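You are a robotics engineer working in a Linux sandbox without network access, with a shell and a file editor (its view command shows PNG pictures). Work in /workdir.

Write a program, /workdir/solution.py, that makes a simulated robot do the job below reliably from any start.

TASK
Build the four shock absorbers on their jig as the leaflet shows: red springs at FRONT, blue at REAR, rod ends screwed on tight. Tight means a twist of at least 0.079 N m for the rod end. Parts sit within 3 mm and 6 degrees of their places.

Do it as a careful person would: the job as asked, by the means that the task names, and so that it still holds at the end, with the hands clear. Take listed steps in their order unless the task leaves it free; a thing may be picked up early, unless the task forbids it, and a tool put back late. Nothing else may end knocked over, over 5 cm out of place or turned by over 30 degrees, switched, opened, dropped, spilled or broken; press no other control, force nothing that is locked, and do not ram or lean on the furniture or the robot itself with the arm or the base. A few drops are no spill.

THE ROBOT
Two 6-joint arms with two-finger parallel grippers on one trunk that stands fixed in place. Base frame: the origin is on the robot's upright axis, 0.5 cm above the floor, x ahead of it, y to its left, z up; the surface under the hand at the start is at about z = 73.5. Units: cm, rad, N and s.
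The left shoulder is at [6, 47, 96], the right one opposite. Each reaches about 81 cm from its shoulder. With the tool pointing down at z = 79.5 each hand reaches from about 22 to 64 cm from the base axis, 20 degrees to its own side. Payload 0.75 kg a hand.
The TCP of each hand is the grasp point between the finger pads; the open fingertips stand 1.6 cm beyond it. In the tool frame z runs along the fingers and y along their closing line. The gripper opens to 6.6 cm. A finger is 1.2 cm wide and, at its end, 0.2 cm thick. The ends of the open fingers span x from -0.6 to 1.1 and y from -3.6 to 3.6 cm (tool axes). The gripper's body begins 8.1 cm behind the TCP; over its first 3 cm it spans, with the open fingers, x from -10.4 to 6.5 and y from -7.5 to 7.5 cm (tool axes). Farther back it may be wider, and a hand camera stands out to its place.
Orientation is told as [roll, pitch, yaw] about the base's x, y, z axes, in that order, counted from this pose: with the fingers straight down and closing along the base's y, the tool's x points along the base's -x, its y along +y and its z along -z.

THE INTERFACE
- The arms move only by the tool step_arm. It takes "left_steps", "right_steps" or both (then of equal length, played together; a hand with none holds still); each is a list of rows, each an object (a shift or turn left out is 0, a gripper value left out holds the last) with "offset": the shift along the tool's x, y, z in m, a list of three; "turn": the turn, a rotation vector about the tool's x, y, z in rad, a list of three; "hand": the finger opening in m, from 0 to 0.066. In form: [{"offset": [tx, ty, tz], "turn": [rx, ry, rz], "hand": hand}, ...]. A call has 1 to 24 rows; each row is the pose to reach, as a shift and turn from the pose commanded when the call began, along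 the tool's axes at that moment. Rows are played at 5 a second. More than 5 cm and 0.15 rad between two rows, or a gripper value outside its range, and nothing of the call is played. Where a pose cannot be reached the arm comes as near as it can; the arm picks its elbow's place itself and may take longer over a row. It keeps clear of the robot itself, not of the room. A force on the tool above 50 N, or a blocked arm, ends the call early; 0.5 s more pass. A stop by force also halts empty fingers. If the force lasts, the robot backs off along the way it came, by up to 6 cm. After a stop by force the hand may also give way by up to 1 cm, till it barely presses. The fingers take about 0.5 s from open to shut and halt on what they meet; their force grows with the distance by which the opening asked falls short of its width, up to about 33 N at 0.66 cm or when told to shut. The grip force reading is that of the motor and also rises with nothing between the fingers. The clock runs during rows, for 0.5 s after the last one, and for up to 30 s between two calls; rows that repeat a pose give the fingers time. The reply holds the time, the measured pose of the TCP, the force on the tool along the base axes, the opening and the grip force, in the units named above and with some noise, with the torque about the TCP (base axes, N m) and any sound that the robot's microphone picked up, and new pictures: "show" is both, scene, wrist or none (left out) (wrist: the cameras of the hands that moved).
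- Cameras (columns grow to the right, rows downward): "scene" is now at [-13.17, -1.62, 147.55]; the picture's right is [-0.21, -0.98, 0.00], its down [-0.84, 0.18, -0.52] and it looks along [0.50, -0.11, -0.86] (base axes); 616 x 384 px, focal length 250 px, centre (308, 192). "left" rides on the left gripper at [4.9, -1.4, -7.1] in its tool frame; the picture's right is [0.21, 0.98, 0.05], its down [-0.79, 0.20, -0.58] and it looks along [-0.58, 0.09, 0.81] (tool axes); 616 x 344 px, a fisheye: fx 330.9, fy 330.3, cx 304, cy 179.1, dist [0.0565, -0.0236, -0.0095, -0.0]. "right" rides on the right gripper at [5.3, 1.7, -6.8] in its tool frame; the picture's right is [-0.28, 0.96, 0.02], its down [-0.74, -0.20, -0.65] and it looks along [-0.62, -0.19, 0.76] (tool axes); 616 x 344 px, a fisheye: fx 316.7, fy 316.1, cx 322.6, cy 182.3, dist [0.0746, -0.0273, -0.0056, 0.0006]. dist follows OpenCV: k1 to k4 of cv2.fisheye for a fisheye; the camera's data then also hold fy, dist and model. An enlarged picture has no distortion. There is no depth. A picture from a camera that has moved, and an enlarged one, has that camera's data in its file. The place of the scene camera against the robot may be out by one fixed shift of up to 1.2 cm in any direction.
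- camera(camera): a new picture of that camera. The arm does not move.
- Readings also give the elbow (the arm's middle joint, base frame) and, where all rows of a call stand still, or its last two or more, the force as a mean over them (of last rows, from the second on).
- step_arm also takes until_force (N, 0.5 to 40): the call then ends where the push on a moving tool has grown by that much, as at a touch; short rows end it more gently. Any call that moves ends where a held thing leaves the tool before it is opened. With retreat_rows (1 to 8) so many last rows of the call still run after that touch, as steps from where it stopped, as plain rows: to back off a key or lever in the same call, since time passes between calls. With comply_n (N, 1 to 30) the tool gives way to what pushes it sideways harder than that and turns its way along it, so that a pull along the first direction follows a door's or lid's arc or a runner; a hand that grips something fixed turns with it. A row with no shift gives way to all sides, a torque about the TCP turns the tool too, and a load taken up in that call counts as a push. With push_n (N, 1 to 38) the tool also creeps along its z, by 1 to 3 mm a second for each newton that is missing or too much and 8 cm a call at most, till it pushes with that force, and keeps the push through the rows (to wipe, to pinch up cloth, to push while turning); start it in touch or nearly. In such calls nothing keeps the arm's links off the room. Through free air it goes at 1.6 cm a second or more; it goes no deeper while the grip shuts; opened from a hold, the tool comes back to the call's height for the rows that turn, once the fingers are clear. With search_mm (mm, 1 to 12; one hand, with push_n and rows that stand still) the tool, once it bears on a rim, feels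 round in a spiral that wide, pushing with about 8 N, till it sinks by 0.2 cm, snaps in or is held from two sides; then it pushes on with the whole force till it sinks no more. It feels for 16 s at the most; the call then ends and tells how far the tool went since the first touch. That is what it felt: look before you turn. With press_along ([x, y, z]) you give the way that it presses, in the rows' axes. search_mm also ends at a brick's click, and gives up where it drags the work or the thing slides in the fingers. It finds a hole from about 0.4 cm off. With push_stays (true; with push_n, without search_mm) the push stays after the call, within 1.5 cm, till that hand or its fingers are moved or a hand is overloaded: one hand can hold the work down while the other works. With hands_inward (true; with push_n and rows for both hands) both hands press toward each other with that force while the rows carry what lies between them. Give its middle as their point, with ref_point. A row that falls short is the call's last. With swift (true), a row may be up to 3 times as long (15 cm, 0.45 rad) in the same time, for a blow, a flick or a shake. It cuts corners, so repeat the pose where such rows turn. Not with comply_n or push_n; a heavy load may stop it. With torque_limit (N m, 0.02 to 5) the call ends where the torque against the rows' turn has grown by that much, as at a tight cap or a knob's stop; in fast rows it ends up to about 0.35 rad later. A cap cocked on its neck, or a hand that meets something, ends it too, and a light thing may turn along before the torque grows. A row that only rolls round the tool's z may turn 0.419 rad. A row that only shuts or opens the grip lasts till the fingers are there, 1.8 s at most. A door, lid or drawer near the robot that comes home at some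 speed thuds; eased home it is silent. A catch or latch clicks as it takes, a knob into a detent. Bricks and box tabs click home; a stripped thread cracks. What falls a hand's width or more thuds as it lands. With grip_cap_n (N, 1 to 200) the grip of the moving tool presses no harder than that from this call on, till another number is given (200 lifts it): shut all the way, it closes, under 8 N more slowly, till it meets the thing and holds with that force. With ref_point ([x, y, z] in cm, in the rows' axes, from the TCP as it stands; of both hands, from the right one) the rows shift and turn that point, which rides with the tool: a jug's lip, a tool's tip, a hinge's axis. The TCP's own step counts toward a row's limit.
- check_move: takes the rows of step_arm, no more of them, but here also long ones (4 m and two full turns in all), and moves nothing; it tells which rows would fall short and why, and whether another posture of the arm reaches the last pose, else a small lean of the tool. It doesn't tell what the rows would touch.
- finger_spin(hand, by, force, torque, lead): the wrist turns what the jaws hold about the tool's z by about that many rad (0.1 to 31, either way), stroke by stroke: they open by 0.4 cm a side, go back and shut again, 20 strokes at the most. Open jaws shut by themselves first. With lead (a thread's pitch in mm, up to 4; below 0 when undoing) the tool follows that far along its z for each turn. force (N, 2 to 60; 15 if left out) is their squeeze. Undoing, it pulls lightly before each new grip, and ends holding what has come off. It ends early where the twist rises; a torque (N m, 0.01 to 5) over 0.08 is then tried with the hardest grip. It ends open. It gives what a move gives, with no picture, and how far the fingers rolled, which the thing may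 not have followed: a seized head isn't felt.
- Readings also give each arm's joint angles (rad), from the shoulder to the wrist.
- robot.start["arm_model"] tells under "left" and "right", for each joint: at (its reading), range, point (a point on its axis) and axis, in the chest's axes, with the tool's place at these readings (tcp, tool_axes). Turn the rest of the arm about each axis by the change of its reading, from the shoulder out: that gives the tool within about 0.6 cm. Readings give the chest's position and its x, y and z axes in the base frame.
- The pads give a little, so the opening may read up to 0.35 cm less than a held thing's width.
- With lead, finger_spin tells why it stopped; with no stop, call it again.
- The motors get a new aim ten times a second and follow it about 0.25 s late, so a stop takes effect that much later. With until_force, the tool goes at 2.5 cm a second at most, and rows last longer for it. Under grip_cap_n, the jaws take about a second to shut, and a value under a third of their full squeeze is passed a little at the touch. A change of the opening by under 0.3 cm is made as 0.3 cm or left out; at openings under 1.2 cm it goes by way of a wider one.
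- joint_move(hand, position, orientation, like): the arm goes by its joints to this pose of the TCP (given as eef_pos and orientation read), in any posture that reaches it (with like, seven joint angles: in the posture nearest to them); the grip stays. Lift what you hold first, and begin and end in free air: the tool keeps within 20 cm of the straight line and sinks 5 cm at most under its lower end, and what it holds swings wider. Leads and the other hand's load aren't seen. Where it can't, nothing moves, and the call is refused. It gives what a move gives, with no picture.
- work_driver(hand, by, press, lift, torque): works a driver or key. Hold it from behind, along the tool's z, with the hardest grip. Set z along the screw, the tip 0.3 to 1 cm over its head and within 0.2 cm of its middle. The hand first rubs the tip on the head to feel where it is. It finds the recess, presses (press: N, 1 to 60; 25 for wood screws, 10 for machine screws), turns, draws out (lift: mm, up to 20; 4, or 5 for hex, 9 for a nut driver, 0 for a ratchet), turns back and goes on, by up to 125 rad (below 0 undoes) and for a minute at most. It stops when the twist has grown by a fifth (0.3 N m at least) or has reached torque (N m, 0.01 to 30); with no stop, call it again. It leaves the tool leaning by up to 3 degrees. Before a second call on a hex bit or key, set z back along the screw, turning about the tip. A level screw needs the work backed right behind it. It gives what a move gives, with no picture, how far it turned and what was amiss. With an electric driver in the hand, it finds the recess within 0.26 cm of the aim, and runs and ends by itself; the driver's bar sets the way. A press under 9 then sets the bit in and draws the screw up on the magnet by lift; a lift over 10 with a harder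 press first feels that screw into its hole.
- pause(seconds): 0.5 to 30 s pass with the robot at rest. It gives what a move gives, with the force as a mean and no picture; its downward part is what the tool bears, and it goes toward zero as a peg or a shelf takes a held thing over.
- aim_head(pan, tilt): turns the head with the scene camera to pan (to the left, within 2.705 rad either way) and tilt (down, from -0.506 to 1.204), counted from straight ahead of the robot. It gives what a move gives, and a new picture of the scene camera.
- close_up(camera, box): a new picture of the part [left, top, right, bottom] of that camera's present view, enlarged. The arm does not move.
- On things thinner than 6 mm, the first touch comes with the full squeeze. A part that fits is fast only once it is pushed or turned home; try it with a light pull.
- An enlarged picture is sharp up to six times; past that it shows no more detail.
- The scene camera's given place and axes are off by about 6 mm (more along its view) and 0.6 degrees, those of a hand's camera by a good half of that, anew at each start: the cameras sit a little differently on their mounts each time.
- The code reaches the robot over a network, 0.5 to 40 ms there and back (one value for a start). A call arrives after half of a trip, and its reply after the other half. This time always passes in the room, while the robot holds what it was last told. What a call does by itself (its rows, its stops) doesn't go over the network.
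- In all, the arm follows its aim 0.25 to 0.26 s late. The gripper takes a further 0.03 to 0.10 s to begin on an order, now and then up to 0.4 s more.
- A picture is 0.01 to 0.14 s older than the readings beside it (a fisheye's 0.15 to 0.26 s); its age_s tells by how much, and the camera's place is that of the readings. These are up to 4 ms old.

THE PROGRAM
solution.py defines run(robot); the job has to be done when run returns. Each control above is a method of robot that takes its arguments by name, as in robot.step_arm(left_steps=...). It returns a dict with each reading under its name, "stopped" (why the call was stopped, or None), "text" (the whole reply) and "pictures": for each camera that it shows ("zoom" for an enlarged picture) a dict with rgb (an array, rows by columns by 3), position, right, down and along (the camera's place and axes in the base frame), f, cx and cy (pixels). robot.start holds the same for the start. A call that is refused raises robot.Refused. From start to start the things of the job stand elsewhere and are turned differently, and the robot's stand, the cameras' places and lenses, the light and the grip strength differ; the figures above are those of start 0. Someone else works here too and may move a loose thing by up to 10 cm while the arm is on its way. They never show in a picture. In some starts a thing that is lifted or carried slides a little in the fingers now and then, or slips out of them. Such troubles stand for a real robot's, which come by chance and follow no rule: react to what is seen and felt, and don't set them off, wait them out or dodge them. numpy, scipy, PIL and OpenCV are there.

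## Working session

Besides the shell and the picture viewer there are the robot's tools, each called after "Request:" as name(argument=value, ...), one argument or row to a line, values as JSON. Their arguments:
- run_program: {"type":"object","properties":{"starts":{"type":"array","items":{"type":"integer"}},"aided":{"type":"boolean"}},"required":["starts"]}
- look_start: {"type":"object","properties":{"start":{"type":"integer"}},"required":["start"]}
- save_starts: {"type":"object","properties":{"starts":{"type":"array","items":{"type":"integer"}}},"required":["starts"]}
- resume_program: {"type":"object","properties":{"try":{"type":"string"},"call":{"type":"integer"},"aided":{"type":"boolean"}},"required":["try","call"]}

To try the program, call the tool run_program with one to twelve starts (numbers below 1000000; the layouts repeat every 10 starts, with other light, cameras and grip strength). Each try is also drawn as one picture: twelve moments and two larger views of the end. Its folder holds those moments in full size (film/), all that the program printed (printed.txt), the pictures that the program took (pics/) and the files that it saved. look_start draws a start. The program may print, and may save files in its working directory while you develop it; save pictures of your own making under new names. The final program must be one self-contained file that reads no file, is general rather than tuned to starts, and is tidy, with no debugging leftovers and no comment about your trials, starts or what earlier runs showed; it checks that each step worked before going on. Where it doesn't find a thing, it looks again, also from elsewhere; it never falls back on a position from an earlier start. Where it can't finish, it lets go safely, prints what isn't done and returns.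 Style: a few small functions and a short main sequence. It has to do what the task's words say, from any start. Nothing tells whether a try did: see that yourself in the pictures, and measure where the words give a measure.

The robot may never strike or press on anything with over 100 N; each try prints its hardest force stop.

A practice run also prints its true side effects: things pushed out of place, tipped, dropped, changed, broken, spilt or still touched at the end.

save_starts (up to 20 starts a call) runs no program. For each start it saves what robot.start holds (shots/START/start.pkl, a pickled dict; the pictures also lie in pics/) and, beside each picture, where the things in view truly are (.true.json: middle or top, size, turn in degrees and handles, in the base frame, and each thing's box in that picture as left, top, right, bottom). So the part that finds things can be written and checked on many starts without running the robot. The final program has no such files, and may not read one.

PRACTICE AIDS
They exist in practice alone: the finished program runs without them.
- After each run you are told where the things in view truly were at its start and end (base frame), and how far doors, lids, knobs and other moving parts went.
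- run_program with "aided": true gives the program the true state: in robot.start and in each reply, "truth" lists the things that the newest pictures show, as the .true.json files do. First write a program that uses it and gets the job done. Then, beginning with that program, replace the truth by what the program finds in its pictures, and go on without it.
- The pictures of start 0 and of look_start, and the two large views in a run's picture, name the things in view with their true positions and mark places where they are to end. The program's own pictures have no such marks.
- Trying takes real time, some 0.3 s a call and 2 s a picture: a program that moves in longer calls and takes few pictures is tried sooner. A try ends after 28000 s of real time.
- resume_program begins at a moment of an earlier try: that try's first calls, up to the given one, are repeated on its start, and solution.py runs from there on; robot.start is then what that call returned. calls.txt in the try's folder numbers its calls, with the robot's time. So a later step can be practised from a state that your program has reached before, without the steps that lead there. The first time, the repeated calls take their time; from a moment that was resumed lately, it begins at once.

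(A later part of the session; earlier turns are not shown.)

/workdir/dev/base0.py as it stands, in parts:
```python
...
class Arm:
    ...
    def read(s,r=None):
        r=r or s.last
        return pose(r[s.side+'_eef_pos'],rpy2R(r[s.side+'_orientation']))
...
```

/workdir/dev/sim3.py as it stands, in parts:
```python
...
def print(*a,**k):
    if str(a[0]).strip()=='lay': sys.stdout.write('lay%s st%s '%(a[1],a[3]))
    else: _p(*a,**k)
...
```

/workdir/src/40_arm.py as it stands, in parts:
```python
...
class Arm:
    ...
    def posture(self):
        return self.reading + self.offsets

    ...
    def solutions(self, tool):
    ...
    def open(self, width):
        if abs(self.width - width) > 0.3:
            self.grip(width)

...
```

```bash
cd /workdir; cat src/78_fitting.py
```

```text
# ---------------------------------------------------------------- fitting parts

# Heights above the jig's plate: where each part's foot comes to sit, and where it has to be steered in.
ROD_TIP = 10.7
SEAT_HEIGHTS = {DAMPER: 0.1, COLLAR: 2.3, RED_SPRING: 3.2, BLUE_SPRING: 3.2, CUP: 8.7, ROD_END: 9.85}
MOUTH_HEIGHTS = {DAMPER: SOCKET_HEIGHT, COLLAR: 7.1, RED_SPRING: 7.1, BLUE_SPRING: 7.1, CUP: ROD_TIP, ROD_END: ROD_TIP}
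# How far a part may be left to slide down the damper by itself.
SLIDES = dict.fromkeys(COUNTS, (0,)) | {COLLAR: (0.6, 3.2), RED_SPRING: (0, 1.5), BLUE_SPRING: (0, 1.5)}
FIRST_TURN, ROD_PINCH = 1.3, 9.8


def seat_of(bench, shape, socket, height=None):
    place = SOCKET_PLACES[socket] + (SEAT_HEIGHTS[shape] if height is None else height) * UP
    return Thing(shape, bench.jig.pose @ pose(place * bench.scale, rot_z(np.pi / 2)), bench.scale)


def way_down(seat, tool, slide=0):
    """The tool poses from above the socket to the one at the seat, and on till the hand is clear."""
    top = (SOCKET_HEIGHT if seat.shape is DAMPER else ROD_TIP) + 1.5
    rises = (np.array([top, MOUTH_HEIGHTS[seat.shape]]) - SEAT_HEIGHTS[seat.shape]) * seat.scale
    tools = [raised(tool, rise) for rise in (*rises, slide)]
    if seat.shape is ROD_END:
        tools += [moved(tool, turn=-share * FIRST_TURN * UP, about=seat.middle) for share in (0.33, 0.67, 1)]
    return [*tools, backed(tools[-1], 4)]


def seat_wishes(bench, shape, socket):
    """By arm and height, the cost of fitting a part to the socket in each grasp."""
    seat, wishes = seat_of(bench, shape, socket), {}
    for arm, height in itertools.product(bench.arms, PINCHES[shape]):
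        room = bench.room(arm, opening(seat), bench.things())
        costs = np.min([grasp_costs(arm, room, seat, height, lambda tool: way_down(seat, tool, slide)) + 0.2 * slide
                        for slide in SLIDES[shape]], axis=0)
        costs += np.inf if shape is ROD_END and height < 1 else 0.4 * (height > 5)
        costs += (shape is COLLAR) * np.clip(2.8 - 4 * np.abs(LEANS), 0, 1.5)
        wishes[arm, height] = np.minimum(costs, np.roll(costs, 12, 0)) if shape is DAMPER else costs.min(0)
    return wishes


def rod_of(bench, socket):
    return Thing(ROD, bench.stacks[socket][0].pose, bench.scale)


def rod_pinches(bench, arm, socket):
    """Costs and postures with which the hand can pinch the rod of the damper in the socket."""
    rod = rod_of(bench, socket)
    room = bench.room(arm, opening(rod), bench.things(bench.stacks[socket]))
    tools = [hand_at(rod, azimuth, lean, ROD_PINCH) for azimuth, lean in grid(np.arange(48) * np.pi / 24, [-0.75, 0.6, 0.8, 1, 1.2])]
    options = [(strain(arm, room, [backed(tool, 6), tool]) / 3, arm.inverse(tool)) for tool in tools]
    return [option for option in options if option[0] < 1]


def plan_steadying(bench, arm, tool, pinches):
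    """The cost and the posture of the other hand's best pinch beside this arm, as it lets go in that pose."""
    postures = [arm.inverse(frame) for frame in (tool, backed(tool, 4))]
    room = bench.room(bench.other(arm), 2, [ROBOT_DECK, *(arm.body(q, 4) for q in postures if q is not None)])
    return least([(2, None), *((cost + 1.5 * penalty(room(q, 0.2)), q) for cost, q in pinches)])


def plan_fit(bench, arm, socket):
    """The cost, the seat and the slide for fitting the held part."""
    shape = arm.load.shape
    seat, room = seat_of(bench, shape, socket), bench.room(arm, opening(arm.load), bench.things())
    frames, options = [spun(seat.pose, turn) for turn in ((0, np.pi) if shape is DAMPER else AZIMUTHS)], []
    pinches = shape is COLLAR and rod_pinches(bench, bench.other(arm), socket)
    for slide in SLIDES[shape]:
        paths = [way_down(seat, carrying(arm, frame), slide) for frame in frames]
        costs = np.array([strain(arm, room, path) for path in paths])
        if pinches:
            costs += [plan_steadying(bench, arm, path[2], pinches)[0] for path in paths]
        costs += sum(0.01 * np.roll(np.minimum(costs, WORST), step) for step in range(-4, 5))
        options += [(cost + 0.2 * slide, seat.at(frame), slide) for cost, frame in zip(costs, frames)]
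    return least(options)


def sight_stack(bench, view, stack, point, shift, hand):
    """How the stack seems moved in a view, from about that shift on, and how well it shows."""
    landmark = stack[-1] if len(stack) > 2 else (stack or [bench.jig])[0]
    around = [thing.shifted(shift) for thing in stack if thing is not landmark]
    seen, share = view.seek(landmark.shifted(shift), 0.6, hand + around, sigma=[0.2] * 3 + [0.002] * 3, centre=point)
    change = seen.pose @ inv(landmark.pose)
    if len(stack) == 3:  # a spring has play round the damper
        damper = stack[0].at(change @ stack[0].pose)
        seen, _ = view.find(damper, 0.15, [*hand, seen], sigma=[0.05, 0.05, 0.01] + [0.002] * 3, centre=point)
        change = seen.pose @ inv(stack[0].pose)
    return change, share


def find_miss(bench, arm, socket, height, guess):
    """How far the held part's foot is from the socket's axis at that height, and how many hand cameras see both."""
    check_grip(arm)
    shape, stack, other = arm.load.shape, bench.stacks[socket], bench.other(arm)
    point, mouth = (seat_of(bench, shape, socket, level).point(0) for level in (height, MOUTH_HEIGHTS[shape]))
    miss, weights, seen = arm.held.point(0) - guess, np.eye(3) / 0.3 ** 2, 0
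    for camera in (other, arm):
        error, top = arm.held.point(0) - miss - point, arm.held.point(min(shape.height, 3))
        radius = max(norm(top - mouth - error) / 2 + 1.2, 3.6 if stack else 5)
        view = camera.look((mouth + error + top) / 2 - error * (camera is other), radius)
        if camera is other:
            held, share, fingers = watch_load(view, arm, -error, [other.fingers, *stack])
            miss = arm.held.point(0) - guess
        else:
            held, share, fingers = *find_held(view, arm.held, 0.3, [arm.fingers], share < CLEARLY), arm.fingers
        change, shown = sight_stack(bench, view, stack, point, error * (camera is arm), [held, fingers, camera.fingers])
        print("   ", camera.side[0], held.point(0) - apply(change, point), round(share, 2), round(shown, 2), np.degrees(held.pose[:2, 2]).round(), end="")  # dev
        if min(share, shown) > FAIRLY:
            ray = unit(point - camera.camera[:3, 3])
            across = unit(np.cross(ray, UP))
            axes = np.array([across / 0.01, np.cross(ray, across) / (0.06 if camera is arm else 0.02), ray / 0.12])
            weight = min(share, shown) ** 2 * axes.T @ axes
            weights, seen = weights + weight, seen + 1
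            miss = miss + np.linalg.solve(weights, weight @ (held.point(0) - apply(change, point) - miss))
            if camera is arm:
                arm.hold(held)
    print("  =>", miss, "err", arm.held.point(0) - miss - point, SPY.n)  # dev
    return miss, seen


def follow_in_reach(arm, tools):
    """Plays the poses of a path in contact that the arm can reach, unless these are too few."""
    posture, path = arm.posture, []
    for tool in tools:
        if (reached := arm.inverse(tool, posture)) is not None:
            posture, path = reached, [*path, tool]
    arm.follow(path if len(path) > len(tools) / 2 else tools, free=False)


def wiggle(arm, tool, radius, twist=0.0, about=None):
    """Rubs the hand round in a spiral that closes in on the pose."""
    spiral = [moved(tool, share * radius * rot_z(15 * share)[:, 0], twist * np.sin(9 * share) * UP, about)
              for share in np.linspace(1, 0.05, 19)]
    follow_in_reach(arm, [*spiral, tool])


def steer_in(bench, arm, socket, mouth):
    """Lowers the held part onto its mouth, lifting and aiming again until it goes in. Returns the mouth's pose."""
    shape, drift = arm.load.shape, np.zeros(3)
    height, depth = MOUTH_HEIGHTS[shape], 0.35 if shape is ROD_END else 0.65
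    aimed, blind = False, 0
    for count in range(20):
        if aimed:
            goal = carrying(arm, moved(mouth, -drift - (depth + 0.2) * UP))
            arm.slide(goal, 0.25, free=False)
            lag = (arm.held.pose - mouth)[:3, 3]
            print("  peck", lag)  # dev
            if lag[2] > -0.6 * depth:
                drift[:2] += 0.5 * np.clip(lag[:2], -0.15, 0.15)
                wiggle(arm, goal, 0.25, 0.1 * (shape is DAMPER), mouth[:3, 3])
                print("  wiggle", (arm.held.pose - mouth)[:3, 3])  # dev
        else:
            arm.settle(carrying(arm, raised(mouth, 0.3)), 0.1, 3)
            if shape is DAMPER and count % 6 > 3:
                sight_eye(arm, bench.other(arm))
        miss, cameras = find_miss(bench, arm, socket, height, mouth[:3, 3])
        shift, beside = (arm.held.pose - mouth)[:3, 3] - miss, norm(miss[:2]) > 0.28 * cameras
        if miss[2] < -0.6 * depth and not beside and cameras > (height == ROD_TIP and count < 10):
            return moved(mouth, shift * (1, 1, aimed))
        aimed, blind = not aimed and norm(miss[:2]) < 0.15 and cameras > 0, 0 if cameras else blind + 1
        if blind > 2:
            raise Setback(f"the {shape.name} does not show over its place")
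        if miss[2] > 0 or beside:
            mouth = moved(mouth, shift)
    raise Setback(f"the {shape.name} does not go in")


def bring(bench, arm, socket, seat):
    """Brings the held part over the socket and steers it in, with the other hand's camera watching from the side."""
    shape, other, path = seat.shape, bench.other(arm), way_down(seat, carrying(arm, seat.pose))
    mouth, top = (path[1] @ arm.load.pose)[:3, 3], SOCKET_HEIGHT if shape is DAMPER else ROD_TIP
    bench.go(arm, raised(path[0], 1))
    side = path[0][:3, 1] * np.sign(path[0][:3, 1] @ (other.shoulder - mouth))
    postures = [q for q in (arm.inverse(tool, arm.posture) for tool in (*path[1:3], backed(path[2], 4))) if q is not None]
    bench.watch(other, mouth, (heading(side), 0.3 if shape is DAMPER else 0.15, 22), postures + [arm.posture])
    inspect_load(arm)
    if shape is DAMPER:
        sight_eye(arm, other)
    tip = raised(seat.pose, (top - SEAT_HEIGHTS[shape]) * bench.scale)
    for _ in range(3):
        arm.slide(carrying(arm, raised(tip, 1.5)))
        miss, _ = find_miss(bench, arm, socket, top, tip[:3, 3])
        tip = pose(arm.held.point(0) - miss, tip[:3, :3])
        if norm(miss - 1.5 * UP) < 0.7:
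            break
    if MOUTH_HEIGHTS[shape] < top:
        arm.slide(carrying(arm, raised(tip, 0.3)))
    return steer_in(bench, arm, socket, raised(tip, (MOUTH_HEIGHTS[shape] - top) * bench.scale))


def sight_seat(bench, camera, socket):
    """The last part that was let go over the socket, wherever it is on the socket's axis, and how well it shows."""
    hands, (*stack, seat) = [arm.fingers for arm in bench.arms], bench.stacks[socket]
    free = ROD_TIP - SEAT_HEIGHTS[seat.shape]
    view = camera.look(seat.point(free / 2), 3 + 0.4 * free)
    shift = view.offset([seat, *(stack[-2:] or [bench.jig])], 1.5, hands)
    change, _ = sight_stack(bench, view, stack, seat.point(0), shift, [seat.shifted(shift), *hands])
    others, part = hands + [thing.at(change @ thing.pose) for thing in stack], seat.at(change @ seat.pose)
    turns = grid(span(0.4, 0.2), span(0.4, 0.2), [0]) / seat.shape.height if seat.shape is not ROD_END else np.outer(AZIMUTHS[:12], UP)
    shifts = grid(span(0.2, 0.1), span(0.2, 0.1), np.arange(-0.2, min(free, 6), 0.1))
    guesses = best_first(view.best_shift(part.at(moved(part.pose, turn=turn)), shifts, 3, others) for turn in turns)
    fits = [view.fit(guess, others, 6, [0.1] * 3 + [0.02, 0.02, 0.1]) for guess, _ in guesses[:4]]
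    fits = [(guess, share - 0.1) for guess, share in fits] + [view.find(part, 0.5, others, sigma=[0.1] * 3 + [0.02] * 3)]
    found, share = best_first(fits)[0]
    rec("seat", view=pack(view), thing=pt(part), found=pt(found), share=share, cam=camera.side, others=[pt(t) for t in others])  # dev
    ray = found.middle - view.camera[:3, 3]
    found = found.shifted(ray * (ray[:2] @ (part.middle - found.middle)[:2]) / (ray[:2] @ ray[:2]))
    found = found.at(inv(change) @ found.pose)
    print("seat", part.shape.name, socket, found.middle - seat.middle, round(share, 2), round(fits[-1][1], 2), SPY.n)  # dev
    return found, share


def seated(seat, found, share, rise=0.0):
    miss = found.middle - seat.middle
    return share > FAIRLY and norm(miss[:2]) < 0.5 and -0.3 < miss[2] < rise + 0.2


def check_seat(bench, camera, socket, rise=0.0):
    seat = bench.stacks[socket][-1]
    if not seated(seat, *sight_seat(bench, camera, socket), rise):
        raise Setback(f"the {seat.shape.name} does not show in its seat")


def turn_about(arm, tool, axis, end, step):
    """Swings the hand round a vertical axis, to an angle counted clockwise from the tool pose."""
    start = -rotvec(arm.tool @ inv(tool))[2]
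    angles = np.linspace(start, end, int(abs(end - start) / step) + 2)[1:]
    follow_in_reach(arm, [moved(tool, turn=-angle * UP, about=axis) for angle in angles])


def steady(bench, arm, socket):
    """Has the other hand hold the damper's rod if it can, as the damper may jump when its collar is let go."""
    other, rod = bench.other(arm), rod_of(bench, socket)
    cost, posture = plan_steadying(bench, arm, arm.tool, rod_pinches(bench, other, socket))
    print("steady", round(cost, 2), posture)  # dev
    if posture is not None:
        other.open(opening(rod))
        found = come_up(bench, other, rod, other.forward(posture), [arm.fingers])
        other.grip(0, grip_cap_n=12)
        print("  pinch", found.middle - rod.middle, other.width, SPY.n)  # dev
    return posture is not None


def fit(bench, arm, socket, seat, slide):
    """Lowers the held part into its place, or starts it on the thread, and lets go of it."""
    shape, other = seat.shape, bench.other(arm)
    try:
        mouth = bring(bench, arm, socket, seat)
        goal = carrying(arm, raised(mouth, (SEAT_HEIGHTS[shape] - MOUTH_HEIGHTS[shape]) * bench.scale + slide))
        arm.load = None
    finally:
        if arm.load is None:
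            bench.stacks[socket].append(seat.at(spun(seat.pose, -FIRST_TURN * (shape is ROD_END))))
    if shape is ROD_END:
        bench.park(other)
        turn_about(arm, goal, mouth[:3, 3], FIRST_TURN, 0.12)
    else:
        arm.slide(raised(goal, -0.2), 0.5, free=False)
        print("  down", slide, (arm.tool - goal)[:3, 3])  # dev
        if (arm.tool - goal)[2, 3] > 0.2:
            wiggle(arm, raised(goal, -0.2), 0.2)
            print("  down wiggle", (arm.tool - goal)[:3, 3])  # dev
    steadied = shape is COLLAR and steady(bench, arm, socket)
    leave(arm, seat)
    if steadied:
        leave(other, rod_of(bench, socket), 6)
    check_seat(bench, arm if steadied or shape is ROD_END else other, socket, THREAD_LENGTH * (shape is ROD_END))


# ---------------------------------------------------------------- screwing

PITCH, THREAD_LENGTH, STROKE = 0.07, 0.4, np.pi / 2
# The fingers squeeze so gently that the rod end forces them open at about three times the twist asked for.
SCREWING_SQUEEZE = 14
TIGHT = 0.079  # N m


def plan_strokes(bench, part):
    """The arm and its pose from which the rod end is most easily given a quarter turn."""
    options = []
    for arm in bench.arms:
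        room = bench.room(arm, opening(part), bench.things([part]))
        for azimuth, lean in grid(AZIMUTHS, np.arange(-0.9, 1.3, 0.3)):
            tools = [hand_at(part, azimuth - angle, lean, PINCHES[ROD_END][0]) for angle in np.linspace(0, STROKE, 5)]
            cost = strain(arm, room, [backed(tools[0], 6), *tools, backed(tools[-1], 3)])
            options.append((cost + 0.2 * abs(lean - 0.1) + 0.5 * abs(wrap(azimuth, STROKE)), arm, tools[0]))
    cost, arm, tool = least(options)
    if cost == np.inf:
        raise Setback("no hand has room to turn the rod end")
    return arm, tool


def stroke(arm, tool, axis, steps, limit):
    """Gives the gripped rod end a quarter turn. Returns early, with True, if it twists back harder than the limit."""
    width = arm.width
    for angle in np.linspace(0, STROKE, steps + 1)[1:]:
        try:
            turn_about(arm, tool, axis, angle, 0.3)
        except Setback:
            if arm.width > width - 0.2:  # else the fingers have only slipped from the narrow sides to the faces
                raise
        if arm.twist > limit and arm.width > width - 0.05:
            return True
    return width < 0.8 and arm.width > width + 0.25


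def tighten(bench, socket):
    """Screws the rod end down until its twist is felt or forces the fingers open."""
    cup, part = bench.stacks[socket][-2:]
    arm, start = plan_strokes(bench, part)
    bench.park(bench.other(arm))
    arm.open(opening(part))
    change = come_up(bench, arm, cup, raised(start, THREAD_LENGTH), [part]).pose @ inv(cup.pose)
    start, axis = change @ start, apply(change, part.middle)
    turn_about(arm, raised(start, THREAD_LENGTH), axis, STROKE, 0.3)
    free_twists, slips = [arm.twist], 0
    for count in range(36):
        tool = raised(start, max(THREAD_LENGTH - PITCH * count / 4, 0) - 0.05)
        turn_about(arm, tool, axis, 0, 0.38)
        arm.grip(0, grip_cap_n=SCREWING_SQUEEZE + 5 * slips)
        width = arm.width
        if width < SHUT:
            raise Setback("the rod end is not on its rod")
        tight = stroke(arm, tool, axis, 8 if slips else 1, np.median(free_twists) + 2.3 * TIGHT)
        print("(%.2f %.2f %.2f)" % (width, arm.width, arm.twist), end=" ")  # dev
        if tight:
            print("tight", count, SPY.n)  # dev
            leave(arm, part)
            check_seat(bench, arm, socket)
            return bench.tight.append(part)
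        slips = slips + 1 if abs(arm.width - width) > 0.05 else 0
        free_twists += [] if slips else [arm.twist]
        arm.grip(opening(part))
    raise Setback("the rod end does not get tight")
```

```bash
cd /workdir; cat src/80_job.py; cat dev/m5.py; cat mk.sh; cat dev/ed.py
```

```text
# ---------------------------------------------------------------- the job

def overview(bench):
    """Looks over the table with the arms out of the way."""
    for arm in bench.arms:
        bench.park(arm)
    survey(bench, bench.head.panorama(WORK_AREA))


def look_around(bench, shape):
    """Looks for missing parts with the hand cameras, which see behind what hides them from the head."""
    for place in grid([58, 40], [0, -20, 20, -40, 38], [bench.table]):
        arm = min(bench.arms, key=lambda arm: norm(arm.shoulder - place))
        if bench.missing(shape) and bench.on_top(place):
            bench.park(bench.other(arm))
            bench.watch(arm, place, (heading(arm.shoulder - place), 0.9, 36), [bench.other(arm).posture])
            colours = Colours(arm.look(place, 17))
            for rests in USUAL_RESTS[shape], FALLEN_RESTS[shape]:
                search(bench, colours, shape, rests)


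def set_up(robot):
    """Finds the jig and calibrates the arms on it, with the head turned another way at each try."""
    arms = [Arm(robot, side) for side in ("left", "right")]
    for pan in (-0.1, -0.35, 0.15):
        try:
            for arm in arms:
                arm.jump(parked(arm))
            head = Head(robot, pan)
            return Bench(arms, head, calibrate(arms, head, find_jig(head.panorama(WORK_AREA))))
        except Setback as setback:
            print(f"Setback: {setback}")
    return None


def handy(bench, shape):
    """Wishes for a grasp that only has to let the part be put down, best upright, or be passed on."""
    def wish(height):
        if shape is DAMPER:
            return np.abs(LEANS - 0.8) if height > 5 else 6.0 * (LEANS < 1)
        if shape is ROD_END and height < 1:
            return np.where(np.abs(LEANS) > 1.4, 3.0, 8.0)
        return 3.0 * (np.abs(LEANS - 0.05) > 0.9 + 0.05 * height)
    return {(arm, height): wish(height) for arm in bench.arms for height in PINCHES[shape]}


def free_rod_end(bench, parts):
    """Takes a rod end that has no room beside it by its two ends and lays it on a free spot."""
    for part, turn in itertools.product(parts, (0, np.pi)):
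        lying = part.seen_as(LYING_ROD_END, inv(spun(ON_ITS_FACE, turn)))
        _, arm, _, grasp = plan_fetch(bench, [lying], handy(bench, lying.shape), bench.things([part, bench.clutter]))
        if arm and tilt(lying.pose) <= np.pi / 2:
            bench.loose.remove(part)
            pick(bench, arm, lying, grasp)
            return set_aside(bench, arm)


def plan_take(bench, shape, wishes):
    """The arm, the loose part of this shape and the grasp that best meet the wishes."""
    for part in bench.loose_parts(shape):
        if shape is ROD_END and part not in bench.examined:
            examine(bench, part)
    cost, *plan = plan_fetch(bench, bench.loose_parts(shape), wishes)
    if cost == np.inf:  # what seems to lie next to a part may be its shadow
        cost, *plan = plan_fetch(bench, bench.loose_parts(shape), wishes, bench.things([bench.clutter]))
    print("fetch", shape.name, round(cost, 2))  # dev
    return plan


def fetch(bench, shape, wishes):
    """Picks up the part that best meets the wishes and returns the arm. A damper's eye is hidden until then."""
    if shape is DAMPER:
        wishes = {key: wish.mean(0) for key, wish in wishes.items()}
    arm, part, grasp = plan_take(bench, shape, wishes)
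    if arm is None and shape is ROD_END:
        free_rod_end(bench, bench.loose_parts(shape))
        arm, part, grasp = plan_take(bench, shape, wishes)
    if arm is None:
        raise Setback(f"no {shape.name} can be picked up")
    pick(bench, arm, part, grasp)
    if shape is DAMPER:
        read_eye(bench, arm)
    return arm


def bring_forward(bench):
    """Moves the parts that the standing shock absorbers would put out of reach to free spots before the jig."""
    built = [seat_of(bench, shape, socket) for shape in (DAMPER, RED_SPRING, ROD_END) for socket in range(4)]
    for part in [part for part in bench.loose if part.shape is not DAMPER]:
        wishes = handy(bench, part.shape)
        later, unbuilt = (plan_fetch(bench, [part], wishes, bench.things(bench.parts()) + more)[0] for more in (built, []))
        if later > unbuilt + 1.5:
            part = examine(bench, part) if part.shape is ROD_END and part not in bench.examined else part
            cost, arm, _, grasp = plan_fetch(bench, [part] if part in bench.loose else [], wishes)
            print("forward", part.shape.name, part.middle, np.array([later, unbuilt, cost]))  # dev
            if cost + 1.5 < later:
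                pick(bench, arm, part, grasp)
                frame = plan_station(bench, arm, wishes)[1]
                set_aside(bench, arm) if frame is None else put_down(bench, arm, frame)


def pass_on(bench, arm, wishes, onward, enough):
    """Stands the held part on the table, hands it over or lays it down, so that it can be grasped better."""
    cost, frame = (np.inf, None) if arm.load.shape is DAMPER else plan_station(bench, arm, wishes)
    if cost > enough + WORST:
        direct, tool, grasp = plan_hand_over(bench, arm, onward)
        print("  hand over", round(direct, 2))  # dev
        if arm.load.shape is ROD_END:
            lying, place = plan_station(bench, arm, onward, FLAT)
            print("  lay", round(lying, 2), "stand", round(cost, 2))  # dev
            cost, frame = least([(cost, frame), (lying, place)])
        if direct < min(cost, enough + 3 * WORST):
            return hand_over(bench, arm, tool, grasp)
    if frame is None:
        raise Setback(f"the {arm.load.shape.name} cannot be passed on")
    return put_down(bench, arm, frame)


def get_ready(bench, shape, socket, regrasp):
    """Gets a part into a hand in such a way that it can be fitted. Returns the arm and the plan."""
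    wishes = seat_wishes(bench, shape, socket)
    enough = min(wish.min() for wish in wishes.values()) + 1
    onward = {key: np.minimum(wishes[key], enough + 1 + detour) for key, detour in handy(bench, shape).items()}
    for passes in range(6):
        arm = next((arm for arm in bench.arms if arm.load), None) or fetch(bench, shape, onward)
        cost, *plan = plan_fit(bench, arm, socket)
        print("  plan", arm.side, socket, round(cost, 2), round(enough, 2))  # dev
        if cost < enough + WORST * (shape is not DAMPER) + passes and (passes or not regrasp):
            return arm, plan
        pass_on(bench, arm, wishes, onward, enough)
    raise Setback(f"no hand gets hold of the {shape.name} so that it can be fitted")


def withdraw(bench, arm):
    """Takes the hand away from what it was working on."""
    arm.rest()
    if arm.width < SHUT:
        arm.load = None
    if arm.load:
        rise = max(headroom(bench, arm.held), bench.table + 3.5 - arm.held.balls[:, 2].min())
        return arm.slide(raised(arm.tool, rise), free=False) if rise > 0.8 else None
    if arm.squeezing:
        arm.grip(arm.width + 1)
    room = bench.room_now(arm)
    for back, rise in ((4, 0), (3, 2), (0, 4), (2, 0), (0, 2)) if room(arm.posture, 1) < 1 else ():
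        goal = raised(backed(arm.tool, back), rise)
        posture = arm.inverse(goal, arm.posture)
        if posture is not None and room(posture) > room(arm.posture):
            return arm.slide(goal, free=False)


def sight_top(bench, socket):
    """The top part of a stack and how well it shows, from a second place if it is not seated as seen from the first."""
    seat = bench.stacks[socket][-1]
    arms = sorted((arm for arm in bench.arms if not arm.load), key=lambda arm: norm(arm.shoulder - seat.middle))
    sights = []
    for arm, turn in zip(arms * 2, (0.7, 0.3)):
        bench.park(bench.other(arm))
        bench.watch(arm, seat.middle, (np.pi - turn * arm.outward, 0.3, 20), [bench.other(arm).posture])
        sights.append(sight_seat(bench, arm, socket))
        if seated(seat, *sights[-1], THREAD_LENGTH * (seat.shape is ROD_END)):
            return seat, sights[-1][1]
    return max(sights, key=lambda sight: sight[1], default=(seat, 0))


def review(bench, socket):
    """Strikes the parts off a stack that are not in their seats. Returns whether one is stuck above its seat."""
    for seat in bench.stacks[socket][::-1]:
        found, share = sight_top(bench, socket)
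        if found is seat:
            break
        bench.stacks[socket].pop()
        if share > FAIRLY + 0.1:
            bench.loose.append(found)
            bench.examined.append(found)
            return True
    return False


def has(bench, shape, socket):
    return any(part.shape is shape for part in bench.stacks[socket])


def find_parts(bench, shape, socket):
    """Finds out anew where the parts are. One that is nowhere else may be on this damper."""
    overview(bench)
    if not bench.loose_parts(shape):
        look_around(bench, shape)
    if not bench.loose_parts(shape):
        bench.stacks[socket].append(seat_of(bench, shape, socket))
        review(bench, socket)


def put_on(bench, shape, socket, attempt, search_anew):
    """One attempt at a step. After some failed ones, a part that is still in a hand is grasped afresh."""
    for arm in bench.arms:
        if arm.load and (arm.load.shape is not shape or attempt in (3, 6) and shape is not DAMPER):
            set_aside(bench, arm)
    holding = any(arm.load for arm in bench.arms)
    if search_anew and not holding and not has(bench, shape, socket):
        find_parts(bench, shape, socket)
    if not has(bench, shape, socket):
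        if shape is DAMPER and not holding and attempt < 3:
            bring_forward(bench)
        arm, plan = get_ready(bench, shape, socket, holding and attempt % 3 == 2)
        mark(bench, f"ready {shape.name} {socket}")  # dev
        fit(bench, arm, socket, *plan)
    if shape is ROD_END:
        mark(bench, f"screw {socket}")  # dev
        tighten(bench, socket)


# The leaflet's steps. Sockets count from the FRONT end; the inner ones come first, while there is most room.
STEPS = [*itertools.product((DAMPER, COLLAR), (1, 2, 0, 3)), (RED_SPRING, 1), (RED_SPRING, 0), (BLUE_SPRING, 2),
         (BLUE_SPRING, 3), *itertools.product((CUP, ROD_END), (1, 2, 0, 3))]


def next_part(bench, socket):
    """What the shock absorber needs next, or None when it is finished."""
    done = [part.shape for part in bench.stacks[socket] if part.shape is not ROD_END or part in bench.tight]
    return next((shape for shape, place in STEPS if place == socket and shape not in done), None)


def persist(bench, shape, socket):
    """Tries a step until it is done or an earlier one turns out to be undone. Returns False on giving up."""
    for attempt in range(8):
        try:
            mark(bench, f"{shape.name} {socket} try {attempt}")  # dev
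            for arm in bench.arms if attempt else ():
                withdraw(bench, arm)
            search_anew = not review(bench, socket) if attempt else socket == 1 or bench.missing(shape)
            if next_part(bench, socket) is shape:
                put_on(bench, shape, socket, attempt, search_anew)
            return True
        except Setback as setback:
            print(f"Setback: {setback}")
            print(traceback.format_exc())  # dev
    return False


def clear_hands(bench):
    """Puts down what a hand still holds and takes both arms away."""
    for arm in bench.arms * 2:
        try:
            withdraw(bench, arm)
            if arm.load:
                set_aside(bench, arm)
            bench.park(arm)
        except Setback as setback:
            print(f"Setback: {setback}")


def run(robot):
    bench = set_up(robot)
    if bench is None:
        print("Not done: nothing is built, as the jig was not found.")
        return
    REC.clear()  # dev
    given_up = []
    for _ in range(2 * len(STEPS)):
        due = [(shape, socket) for shape, socket in STEPS if next_part(bench, socket) is shape and socket not in given_up]
        if due and not persist(bench, *due[0]):
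            given_up.append(due[0][1])
            clear_hands(bench)
    clear_hands(bench)
    for socket in range(len(SOCKET_PLACES)):
        if next_part(bench, socket):
            print(f"Not done: shock absorber {socket + 1} from the front, from its {next_part(bench, socket).name} on.")
LIMIT=3500; IDLE=200
def main(robot):
    job(robot); print('! done')
#!/bin/sh
cd /workdir && cat src/[0-8]*.py dev/spy.py "$@" > solution.py
import glob
def P(p): return p if '/' in p else glob.glob('/workdir/src/%s*.py'%p)[0]
def sub(p,*pairs):
    p=P(p); s=open(p).read()
    for a,b in zip(pairs[::2],pairs[1::2]):
        assert s.count(a)==1,(p,a,s.count(a)); s=s.replace(a,b)
    open(p,'w').write(s)
def cut(p,a,b,new):
    p=P(p); s=open(p).read(); i=s.index(a); j=s.index(b,i) if b else len(s); open(p,'w').write(s[:i]+new+s[j:])
```

```bash
cd /workdir/dev; cat sim3.py; cat sim.py | head -120; cat spy.py
```

```text
# random lying rod ends: sim3.py seed count
exec(open('sim.py').read().split("if __name__")[0])
import builtins
rng=np.random.default_rng(int(sys.argv[1]))
_p=print
def print(*a,**k):
    if str(a[0]).strip()=='lay': sys.stdout.write('lay%s st%s '%(a[1],a[3]))
    else: _p(*a,**k)
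for n in range(int(sys.argv[2])):
    s=int(rng.integers(10)); b=bench_of(s); b.loose=[]; k=int(rng.integers(4)); t0=time.time()
    for j in range(4): b.stacks[j]=[seat_of(b,sh,j) for sh in (DAMPER,COLLAR,RED_SPRING,CUP,ROD_END)[:5-(j==k)]]
    st=b.strips[0]
    for _ in range(200):
        mode=sys.argv[3] if len(sys.argv)>3 else 'any'
        p=apply(st.pose,np.r_[rng.uniform(-10,10),rng.normal()*5 if mode=='any' else rng.choice([-1,1])*rng.uniform(3,3.8),0]*b.scale); p[2]=b.floor(p)
        f=resting_pose(ROD_END,FLAT,0,rng.uniform(0,7)); e=Thing(ROD_END,pose(p+f[:3,3]*b.scale,f[:3,:3]),b.scale); e=e.shifted((p-e.middle)*(1,1,0))
        if gap(e.balls,np.vstack([t.balls for t in b.things([b.clutter])]))>-.1 and b.on_top(p) and b.floor(e.point(.1))==b.floor(e.point(2.2)): break
    b.loose=[e]; sys.stdout.write('\nL%d s%d %s z%.0f: '%(s,k,e.middle[:2].round(),p[2]-b.table))
    try: arm,plan=get_ready(b,ROD_END,k,False); fit(b,arm,k,*plan)
    except Setback as x: _p('FAIL',str(x)[:40],[(f.name,f.lineno) for f in traceback.extract_tb(x.__traceback__)][1:])
    sys.stdout.write('cpu%d'%(time.time()-t0))
# offline kinematic run of the planner: sim.py layout...
exec(open("/workdir/dev/lib.py").read())
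import traceback
class S: n=0; clock=0
SPY=S()
def rec(*a,**k): pass
class Fake:
    class Refused(Exception): pass
    def __init__(s,k): s.start=pickle.load(open('/workdir/shots/%d/start.pkl'%k,'rb'))
def mj(s,q,h=0): SPY.clock+=1+1.5*np.abs(q-s.posture).max(); s.reading=q-s.offsets
def fo(s,tools,free=True,**o):
    for t in tools:
        q=s.inverse(t,s.posture)
        if q is None: raise Setback('cannot reach')
        s.reading=q-s.offsets
    SPY.clock+=.2*len(tools)+.9
def gr(s,w,**o): s.width=w or 1.5; s.squeezing=w==0; SPY.clock+=1.2
Arm.move_joints=mj; Arm.follow=fo; Arm.grip=gr; Arm.rest=lambda s:None
def sight(arm,thing,*a,**k): return thing
Arm.twist=0
def inspect_load(a): pass
def mark(*a): pass
def examine(b,p): return p
def check_seat(*a): pass
def sight_eye(*a): pass
def stroke(arm,tool,axis,*a):
    turn_about(arm,tool,axis,STROKE,.3); return True
def find_miss(b,arm,socket,h,g): return arm.held.point(0)-seat_of(b,DAMPER,socket,h).pose[:3,3],2
rng=np.random.default_rng(0)
def read_eye(bench,arm):
    bench.go(arm, offers(bench, arm)[0][1]); other=bench.other(arm)
    bench.watch(other, arm.held.point(1), (heading(other.shoulder - arm.held.middle), 0.0, 21), [arm.posture])
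    arm.load=arm.load.at(spun(arm.load.pose,rng.uniform(0,7)))
def bench_of(s):
    b=world(s); b.examined=[]; b.doubted=[]; b.failed_grasps=[]; b.tight=[]; b.fixtures.append(ROBOT_DECK); r=Fake(20+s); b.arms=[Arm(r,k) for k in ('left','right')]
    for a in b.arms: a.offsets=rng.normal(size=6)*[.005,.004,.004,.05,.05,.05]; a.reading=parked(a)-a.offsets
    return b
def print(*a,**k):
    t=' '.join(map(str,a)); w=t.split()
    if w[0]=='take': t='%s%s/%d'%(w[1][0].upper(),a[4],a[3][1])
    elif w[0] in('fetch','hand'): t=w[0][0]+w[-1]
    elif w[0]=='forward': t='fw %s%s%s'%(a[1][:4],a[2][:2].round(),a[3].round(1))
    elif w[0]=='tight': t='T%d'%round(a[1])
    elif w[0]=='plan': t='p'+w[3]
    elif w[0]=='put': t='put%s'%a[2][:2].round()
    elif w[0] in('peck','down') or t[0]=='(': return
    sys.stdout.write(t+' '); sys.stdout.flush()
if __name__=='__main__':
  for s in map(int,sys.argv[1:]):
    b=bench_of(s); t0=time.time(); SPY.clock=0; print('\n=====',s)
    for shapes in ([DAMPER]*4,[COLLAR]*4,[RED_SPRING]*2+[BLUE_SPRING]*2,[CUP]*4,[ROD_END]*4):
        print('\n'+shapes[0].name)
        for k in ((1,0,2,3) if shapes[0] is RED_SPRING else (1,2,0,3)):
            try:
                if shapes[k] is DAMPER: bring_forward(b)
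                arm,plan=get_ready(b,shapes[k],k,False); fit(b,arm,k,*plan)
                if shapes[k] is ROD_END: tighten(b,k)
            except Setback as e:
                print('FAIL',str(e)[:40],traceback.extract_tb(e.__traceback__)[2:][:1][0].name if len(traceback.extract_tb(e.__traceback__))>2 else '')
                for a in b.arms: a.load=None; a.reading=parked(a)-a.offsets
                b.stacks[k].append(seat_of(b,shapes[k],k))
            print('|')
        for a in b.arms: b.park(a)
    print('t',round(SPY.clock),'cpu',round(time.time()-t0))
# ---- development only
import pickle, time, traceback
REC = []; LIMIT = 600; IDLE = 90
import builtins
LOG = open('log.txt', 'w')
def print(*a, **k):
    builtins.print(*a, **k, file=LOG, flush=True)
    if a and isinstance(a[0], str) and a[0].startswith(('Setback', '!', 'Not done', 'real')): builtins.print(str(a[0])[:110], *a[1:], '@', SPY.n, getattr(SPY, '__dict__').get('stage', ''))
def rec(tag, **kw):
    REC.append(dict(tag=tag, call=SPY.n, clock=SPY.clock, **kw))
class Spy:
    def __init__(s, robot):
        s._r = robot; s.start = robot.start; s.Refused = robot.Refused; s.n = 0; s.truth = []; s.clock = 0; s.seen = []; s.calls = []
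    def __getattr__(s, name):
        def call(**kw):
            s.last = time.time(); r = getattr(s._r, name)(**kw); s.n += 1; s.clock = r.get('clock', s.clock)
            if r.get('pictures') and r.get('truth') is not None: s.truth = r['truth']; s.seen.append((s.n, s.clock, [{k: v for k, v in t.items() if k != 'box'} for t in r['truth']]))
            if name == 'close_up': s.cam = kw['camera']
            else: s.calls.append((s.n, name, kw, {k: v for k, v in r.items() if k not in ('pictures', 'truth')}))
            return r
        return call
def pack(v):
    if not hasattr(v, 'packed'): v.packed = dict(png=cv2.imencode('.jpg', v.rgb, [cv2.IMWRITE_JPEG_QUALITY, 95, cv2.IMWRITE_JPEG_SAMPLING_FACTOR, cv2.IMWRITE_JPEG_SAMPLING_FACTOR_444])[1], f=v.focal, cx=v.centre[0], cy=v.centre[1], camera=v.camera.copy())
    return v.packed
def pt(t): return (t.shape.balls if t.shape.name == 'obstacle' else t.shape.name if t.shape.name != 'fingers' else 2 * abs(t.shape.edges[80, 1]) + .02, t.pose.copy(), t.scale)
_find = View.find
def find_spy(s, thing, radius, others=(), depth=0.0, **o):
    r = _find(s, thing, radius, others, depth, **o)
    rec('find', view=pack(s), cam=SPY.cam, thing=pt(thing), found=pt(r[0]), share=r[1], others=[pt(t) for t in others], radius=radius, depth=depth, o=o, truth=SPY.truth)
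    return r
View.find = find_spy
def state(b):
    arms = [{k: (pt(v) if isinstance(v, Thing) else v) for k, v in vars(a).items() if k not in ('robot', 'reply')} for a in b.arms]
    return pickle.dumps(dict(arms=arms, lens=b.head.lens, cam=b.head.whole.camera, jig=pt(b.jig), table=b.table, loose=[pt(t) for t in b.loose], fixtures=[pt(t) for t in b.fixtures], stacks=[[pt(t) for t in s] for s in b.stacks], tight=[k for k, x in enumerate(b.stacks) if x and x[-1] in b.tight], n=SPY.n, top=b.top, clutter=pt(b.clutter), strips=[pt(t) for t in b.strips]))
def mark(b, name): SPY.stage = name; rec('mark', name=name, state=state(b)); print('--', name, 'call', SPY.n, 't', round(SPY.clock))
def ut(p): return obstacle(p[0]) if p and isinstance(p[0], np.ndarray) else p and Thing({s.name: s for s in globals().values() if isinstance(s, Shape)}[p[0]] if isinstance(p[0], str) else fingers_shape(p[0]), p[1].copy(), p[2])
def restore(robot, text):
    import base64, zlib
    s = pickle.loads(zlib.decompress(base64.b64decode(text))); b = Bench.__new__(Bench); b.arms = []; SPY.n = s['n']; r = robot.start
    for d in s['arms']:
        a = Arm.__new__(Arm); vars(a).update(d); a.robot = robot; a.squeezing = d.get('squeezing', False); a.load = ut(a.load); a.reply = r; a.lens['rgb'] = np.zeros((344, 616, 3), np.uint8); b.arms.append(a)
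    b.head = Head.__new__(Head); b.head.robot = robot; b.head.lens = s['lens']; s['lens']['rgb'] = np.full((384, 616, 3), 128, np.uint8); b.head.whole = View(s['lens'], s['cam'])
    b.jig = ut(s['jig']); b.scale = b.jig.scale; b.table = s['table']; b.loose = [ut(p) for p in s['loose']]; b.fixtures = [ut(p) for p in s['fixtures']]; b.stacks = [[ut(p) for p in x] for x in s['stacks']]
    b.examined = []; b.doubted = []; b.failed_grasps = []; b.tight = [x[-1] for k, x in enumerate(b.stacks) if k in s.get("tight", ())]; b.top = s['top']; b.clutter = ut(s['clutter']); b.strips = [ut(p) for p in s['strips']]
    return b
job = run
def run(robot):
    global SPY
    np.set_printoptions(precision=2, suppress=True, linewidth=200)
    SPY = Spy(robot); t0 = time.time()
    SPY.last = t0
    import threading, _thread, os
    def dog():
        stop = threading.Event()
        while time.time() - SPY.last < IDLE and time.time() - t0 < LIMIT: stop.wait(2)
        _thread.interrupt_main(); stop.wait(150); os._exit(1)
    threading.Thread(target=dog, daemon=True).start()
    try: main(SPY)
    except BaseException: print('!', traceback.format_exc()[-500:])
    finally:
        pickle.dump((REC, SPY.calls), open('log.pkl', 'wb')); pickle.dump(SPY.seen, open('seen.pkl', 'wb')); print('real time', round(time.time() - t0), 'cpu', round(time.process_time()), 'sim', round(SPY.clock))
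```

```bash
cd /workdir/dev; export OMP_NUM_THREADS=1 OPENBLAS_NUM_THREADS=1
cat > sim3d.py <<'EOF'
src=open('sim3.py').read().replace("for n in range(int","""
_fir=follow_in_reach
def follow_in_reach(arm,tools):
    try: _fir(arm,tools)
    except Setback:
        builtins.print('\\nposture',arm.posture.round(2),'lo',(arm.low+arm.offsets).round(2),'hi',(arm.high+arm.offsets).round(2))
        for t in tools: builtins.print([q.round(2) for q in arm.solutions(t)])
        raise
for n in range(int""")
exec(src)
EOF
timeout 500 python3 sim3d.py 2 5 edge 2>&1 | tail -30
```

```text
L8 s1 [ 45. -39.] z0: f2.9 R1.85/54 p0.91 cpu1
L5 s2 [ 44. -32.] z0: f5.51 R1.85/89 p2.01 cpu2
L4 s3 [ 41. -22.] z0: f6.07 R0.4/83 pinf h2.33 lay2.41 stinf L1.85/17 pinf put[34.  0.] f0.06 R1.85/26 p0.0 cpu7
L3 s2 [ 24. -16.] z0: f6.04 R1.85/120 pinf h7.29 lay2.03 stinf put[34. -9.] f2.03 L1.85/54 p0.88 
posture [-0.92  0.93  1.21  0.52  0.06 -0.54] lo [-2.99 -1.61  0.2  -2.96 -1.78 -3.  ] hi [3.   1.41 2.85 3.03 2.13 2.99]
[array([-1.07,  1.02,  1.04,  1.16,  0.57, -1.52]), array([-1.07,  1.02,  1.04, -1.98, -0.57,  1.63])]
[array([-1.03,  0.98,  1.11,  1.2 ,  0.44, -1.48]), array([-1.03,  0.98,  1.11, -1.94, -0.44,  1.66])]
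[array([-1.  ,  0.95,  1.16,  1.22,  0.3 , -1.42]), array([-1.  ,  0.95,  1.16, -1.92, -0.3 ,  1.73])]
[array([-0.96,  0.94,  1.19,  1.16,  0.17, -1.27]), array([-0.96,  0.94,  1.19, -1.98, -0.17,  1.87])]
[array([-0.92,  0.93,  1.21,  0.52,  0.06, -0.54]), array([-0.92,  0.93,  1.21, -2.62, -0.06,  2.6 ])]
[array([-0.88,  0.93,  1.2 , -1.03,  0.11,  1.09]), array([-0.88,  0.93,  1.2 ,  2.12, -0.11, -2.05])]
[array([-0.84,  0.95,  1.18, -1.21,  0.24,  1.37]), array([-0.84,  0.95,  1.18,  1.93, -0.24, -1.78])]
[array([-0.8 ,  0.97,  1.14, -1.21,  0.37,  1.45]), array([-0.8 ,  0.97,  1.14,  1.93, -0.37, -1.69])]
[array([-0.77,  1.  ,  1.07, -1.18,  0.51,  1.5 ]), array([-0.77,  1.  ,  1.07,  1.96, -0.51, -1.64])]
[array([-0.73,  1.04,  0.99, -1.14,  0.65,  1.53]), array([-0.73,  1.04,  0.99,  2.01, -0.65, -1.61])]
[array([-0.71,  1.09,  0.88, -1.09,  0.79,  1.54]), array([-0.71,  1.09,  0.88,  2.05, -0.79, -1.6 ])]
FAIL cannot reach [('fit', 254), ('turn_about', 226), ('follow_in_reach', 12), ('follow_in_reach', 125), ('fo', 14)] cpu7
L8 s2 [ 46. -38.] z0: f9.72 R0.4/-106 pinf h3.82 lay5.42 stinf L1.85/-34 pinf put[34.  0.] f0.06 R1.85/26 p0.04 cpu23
```

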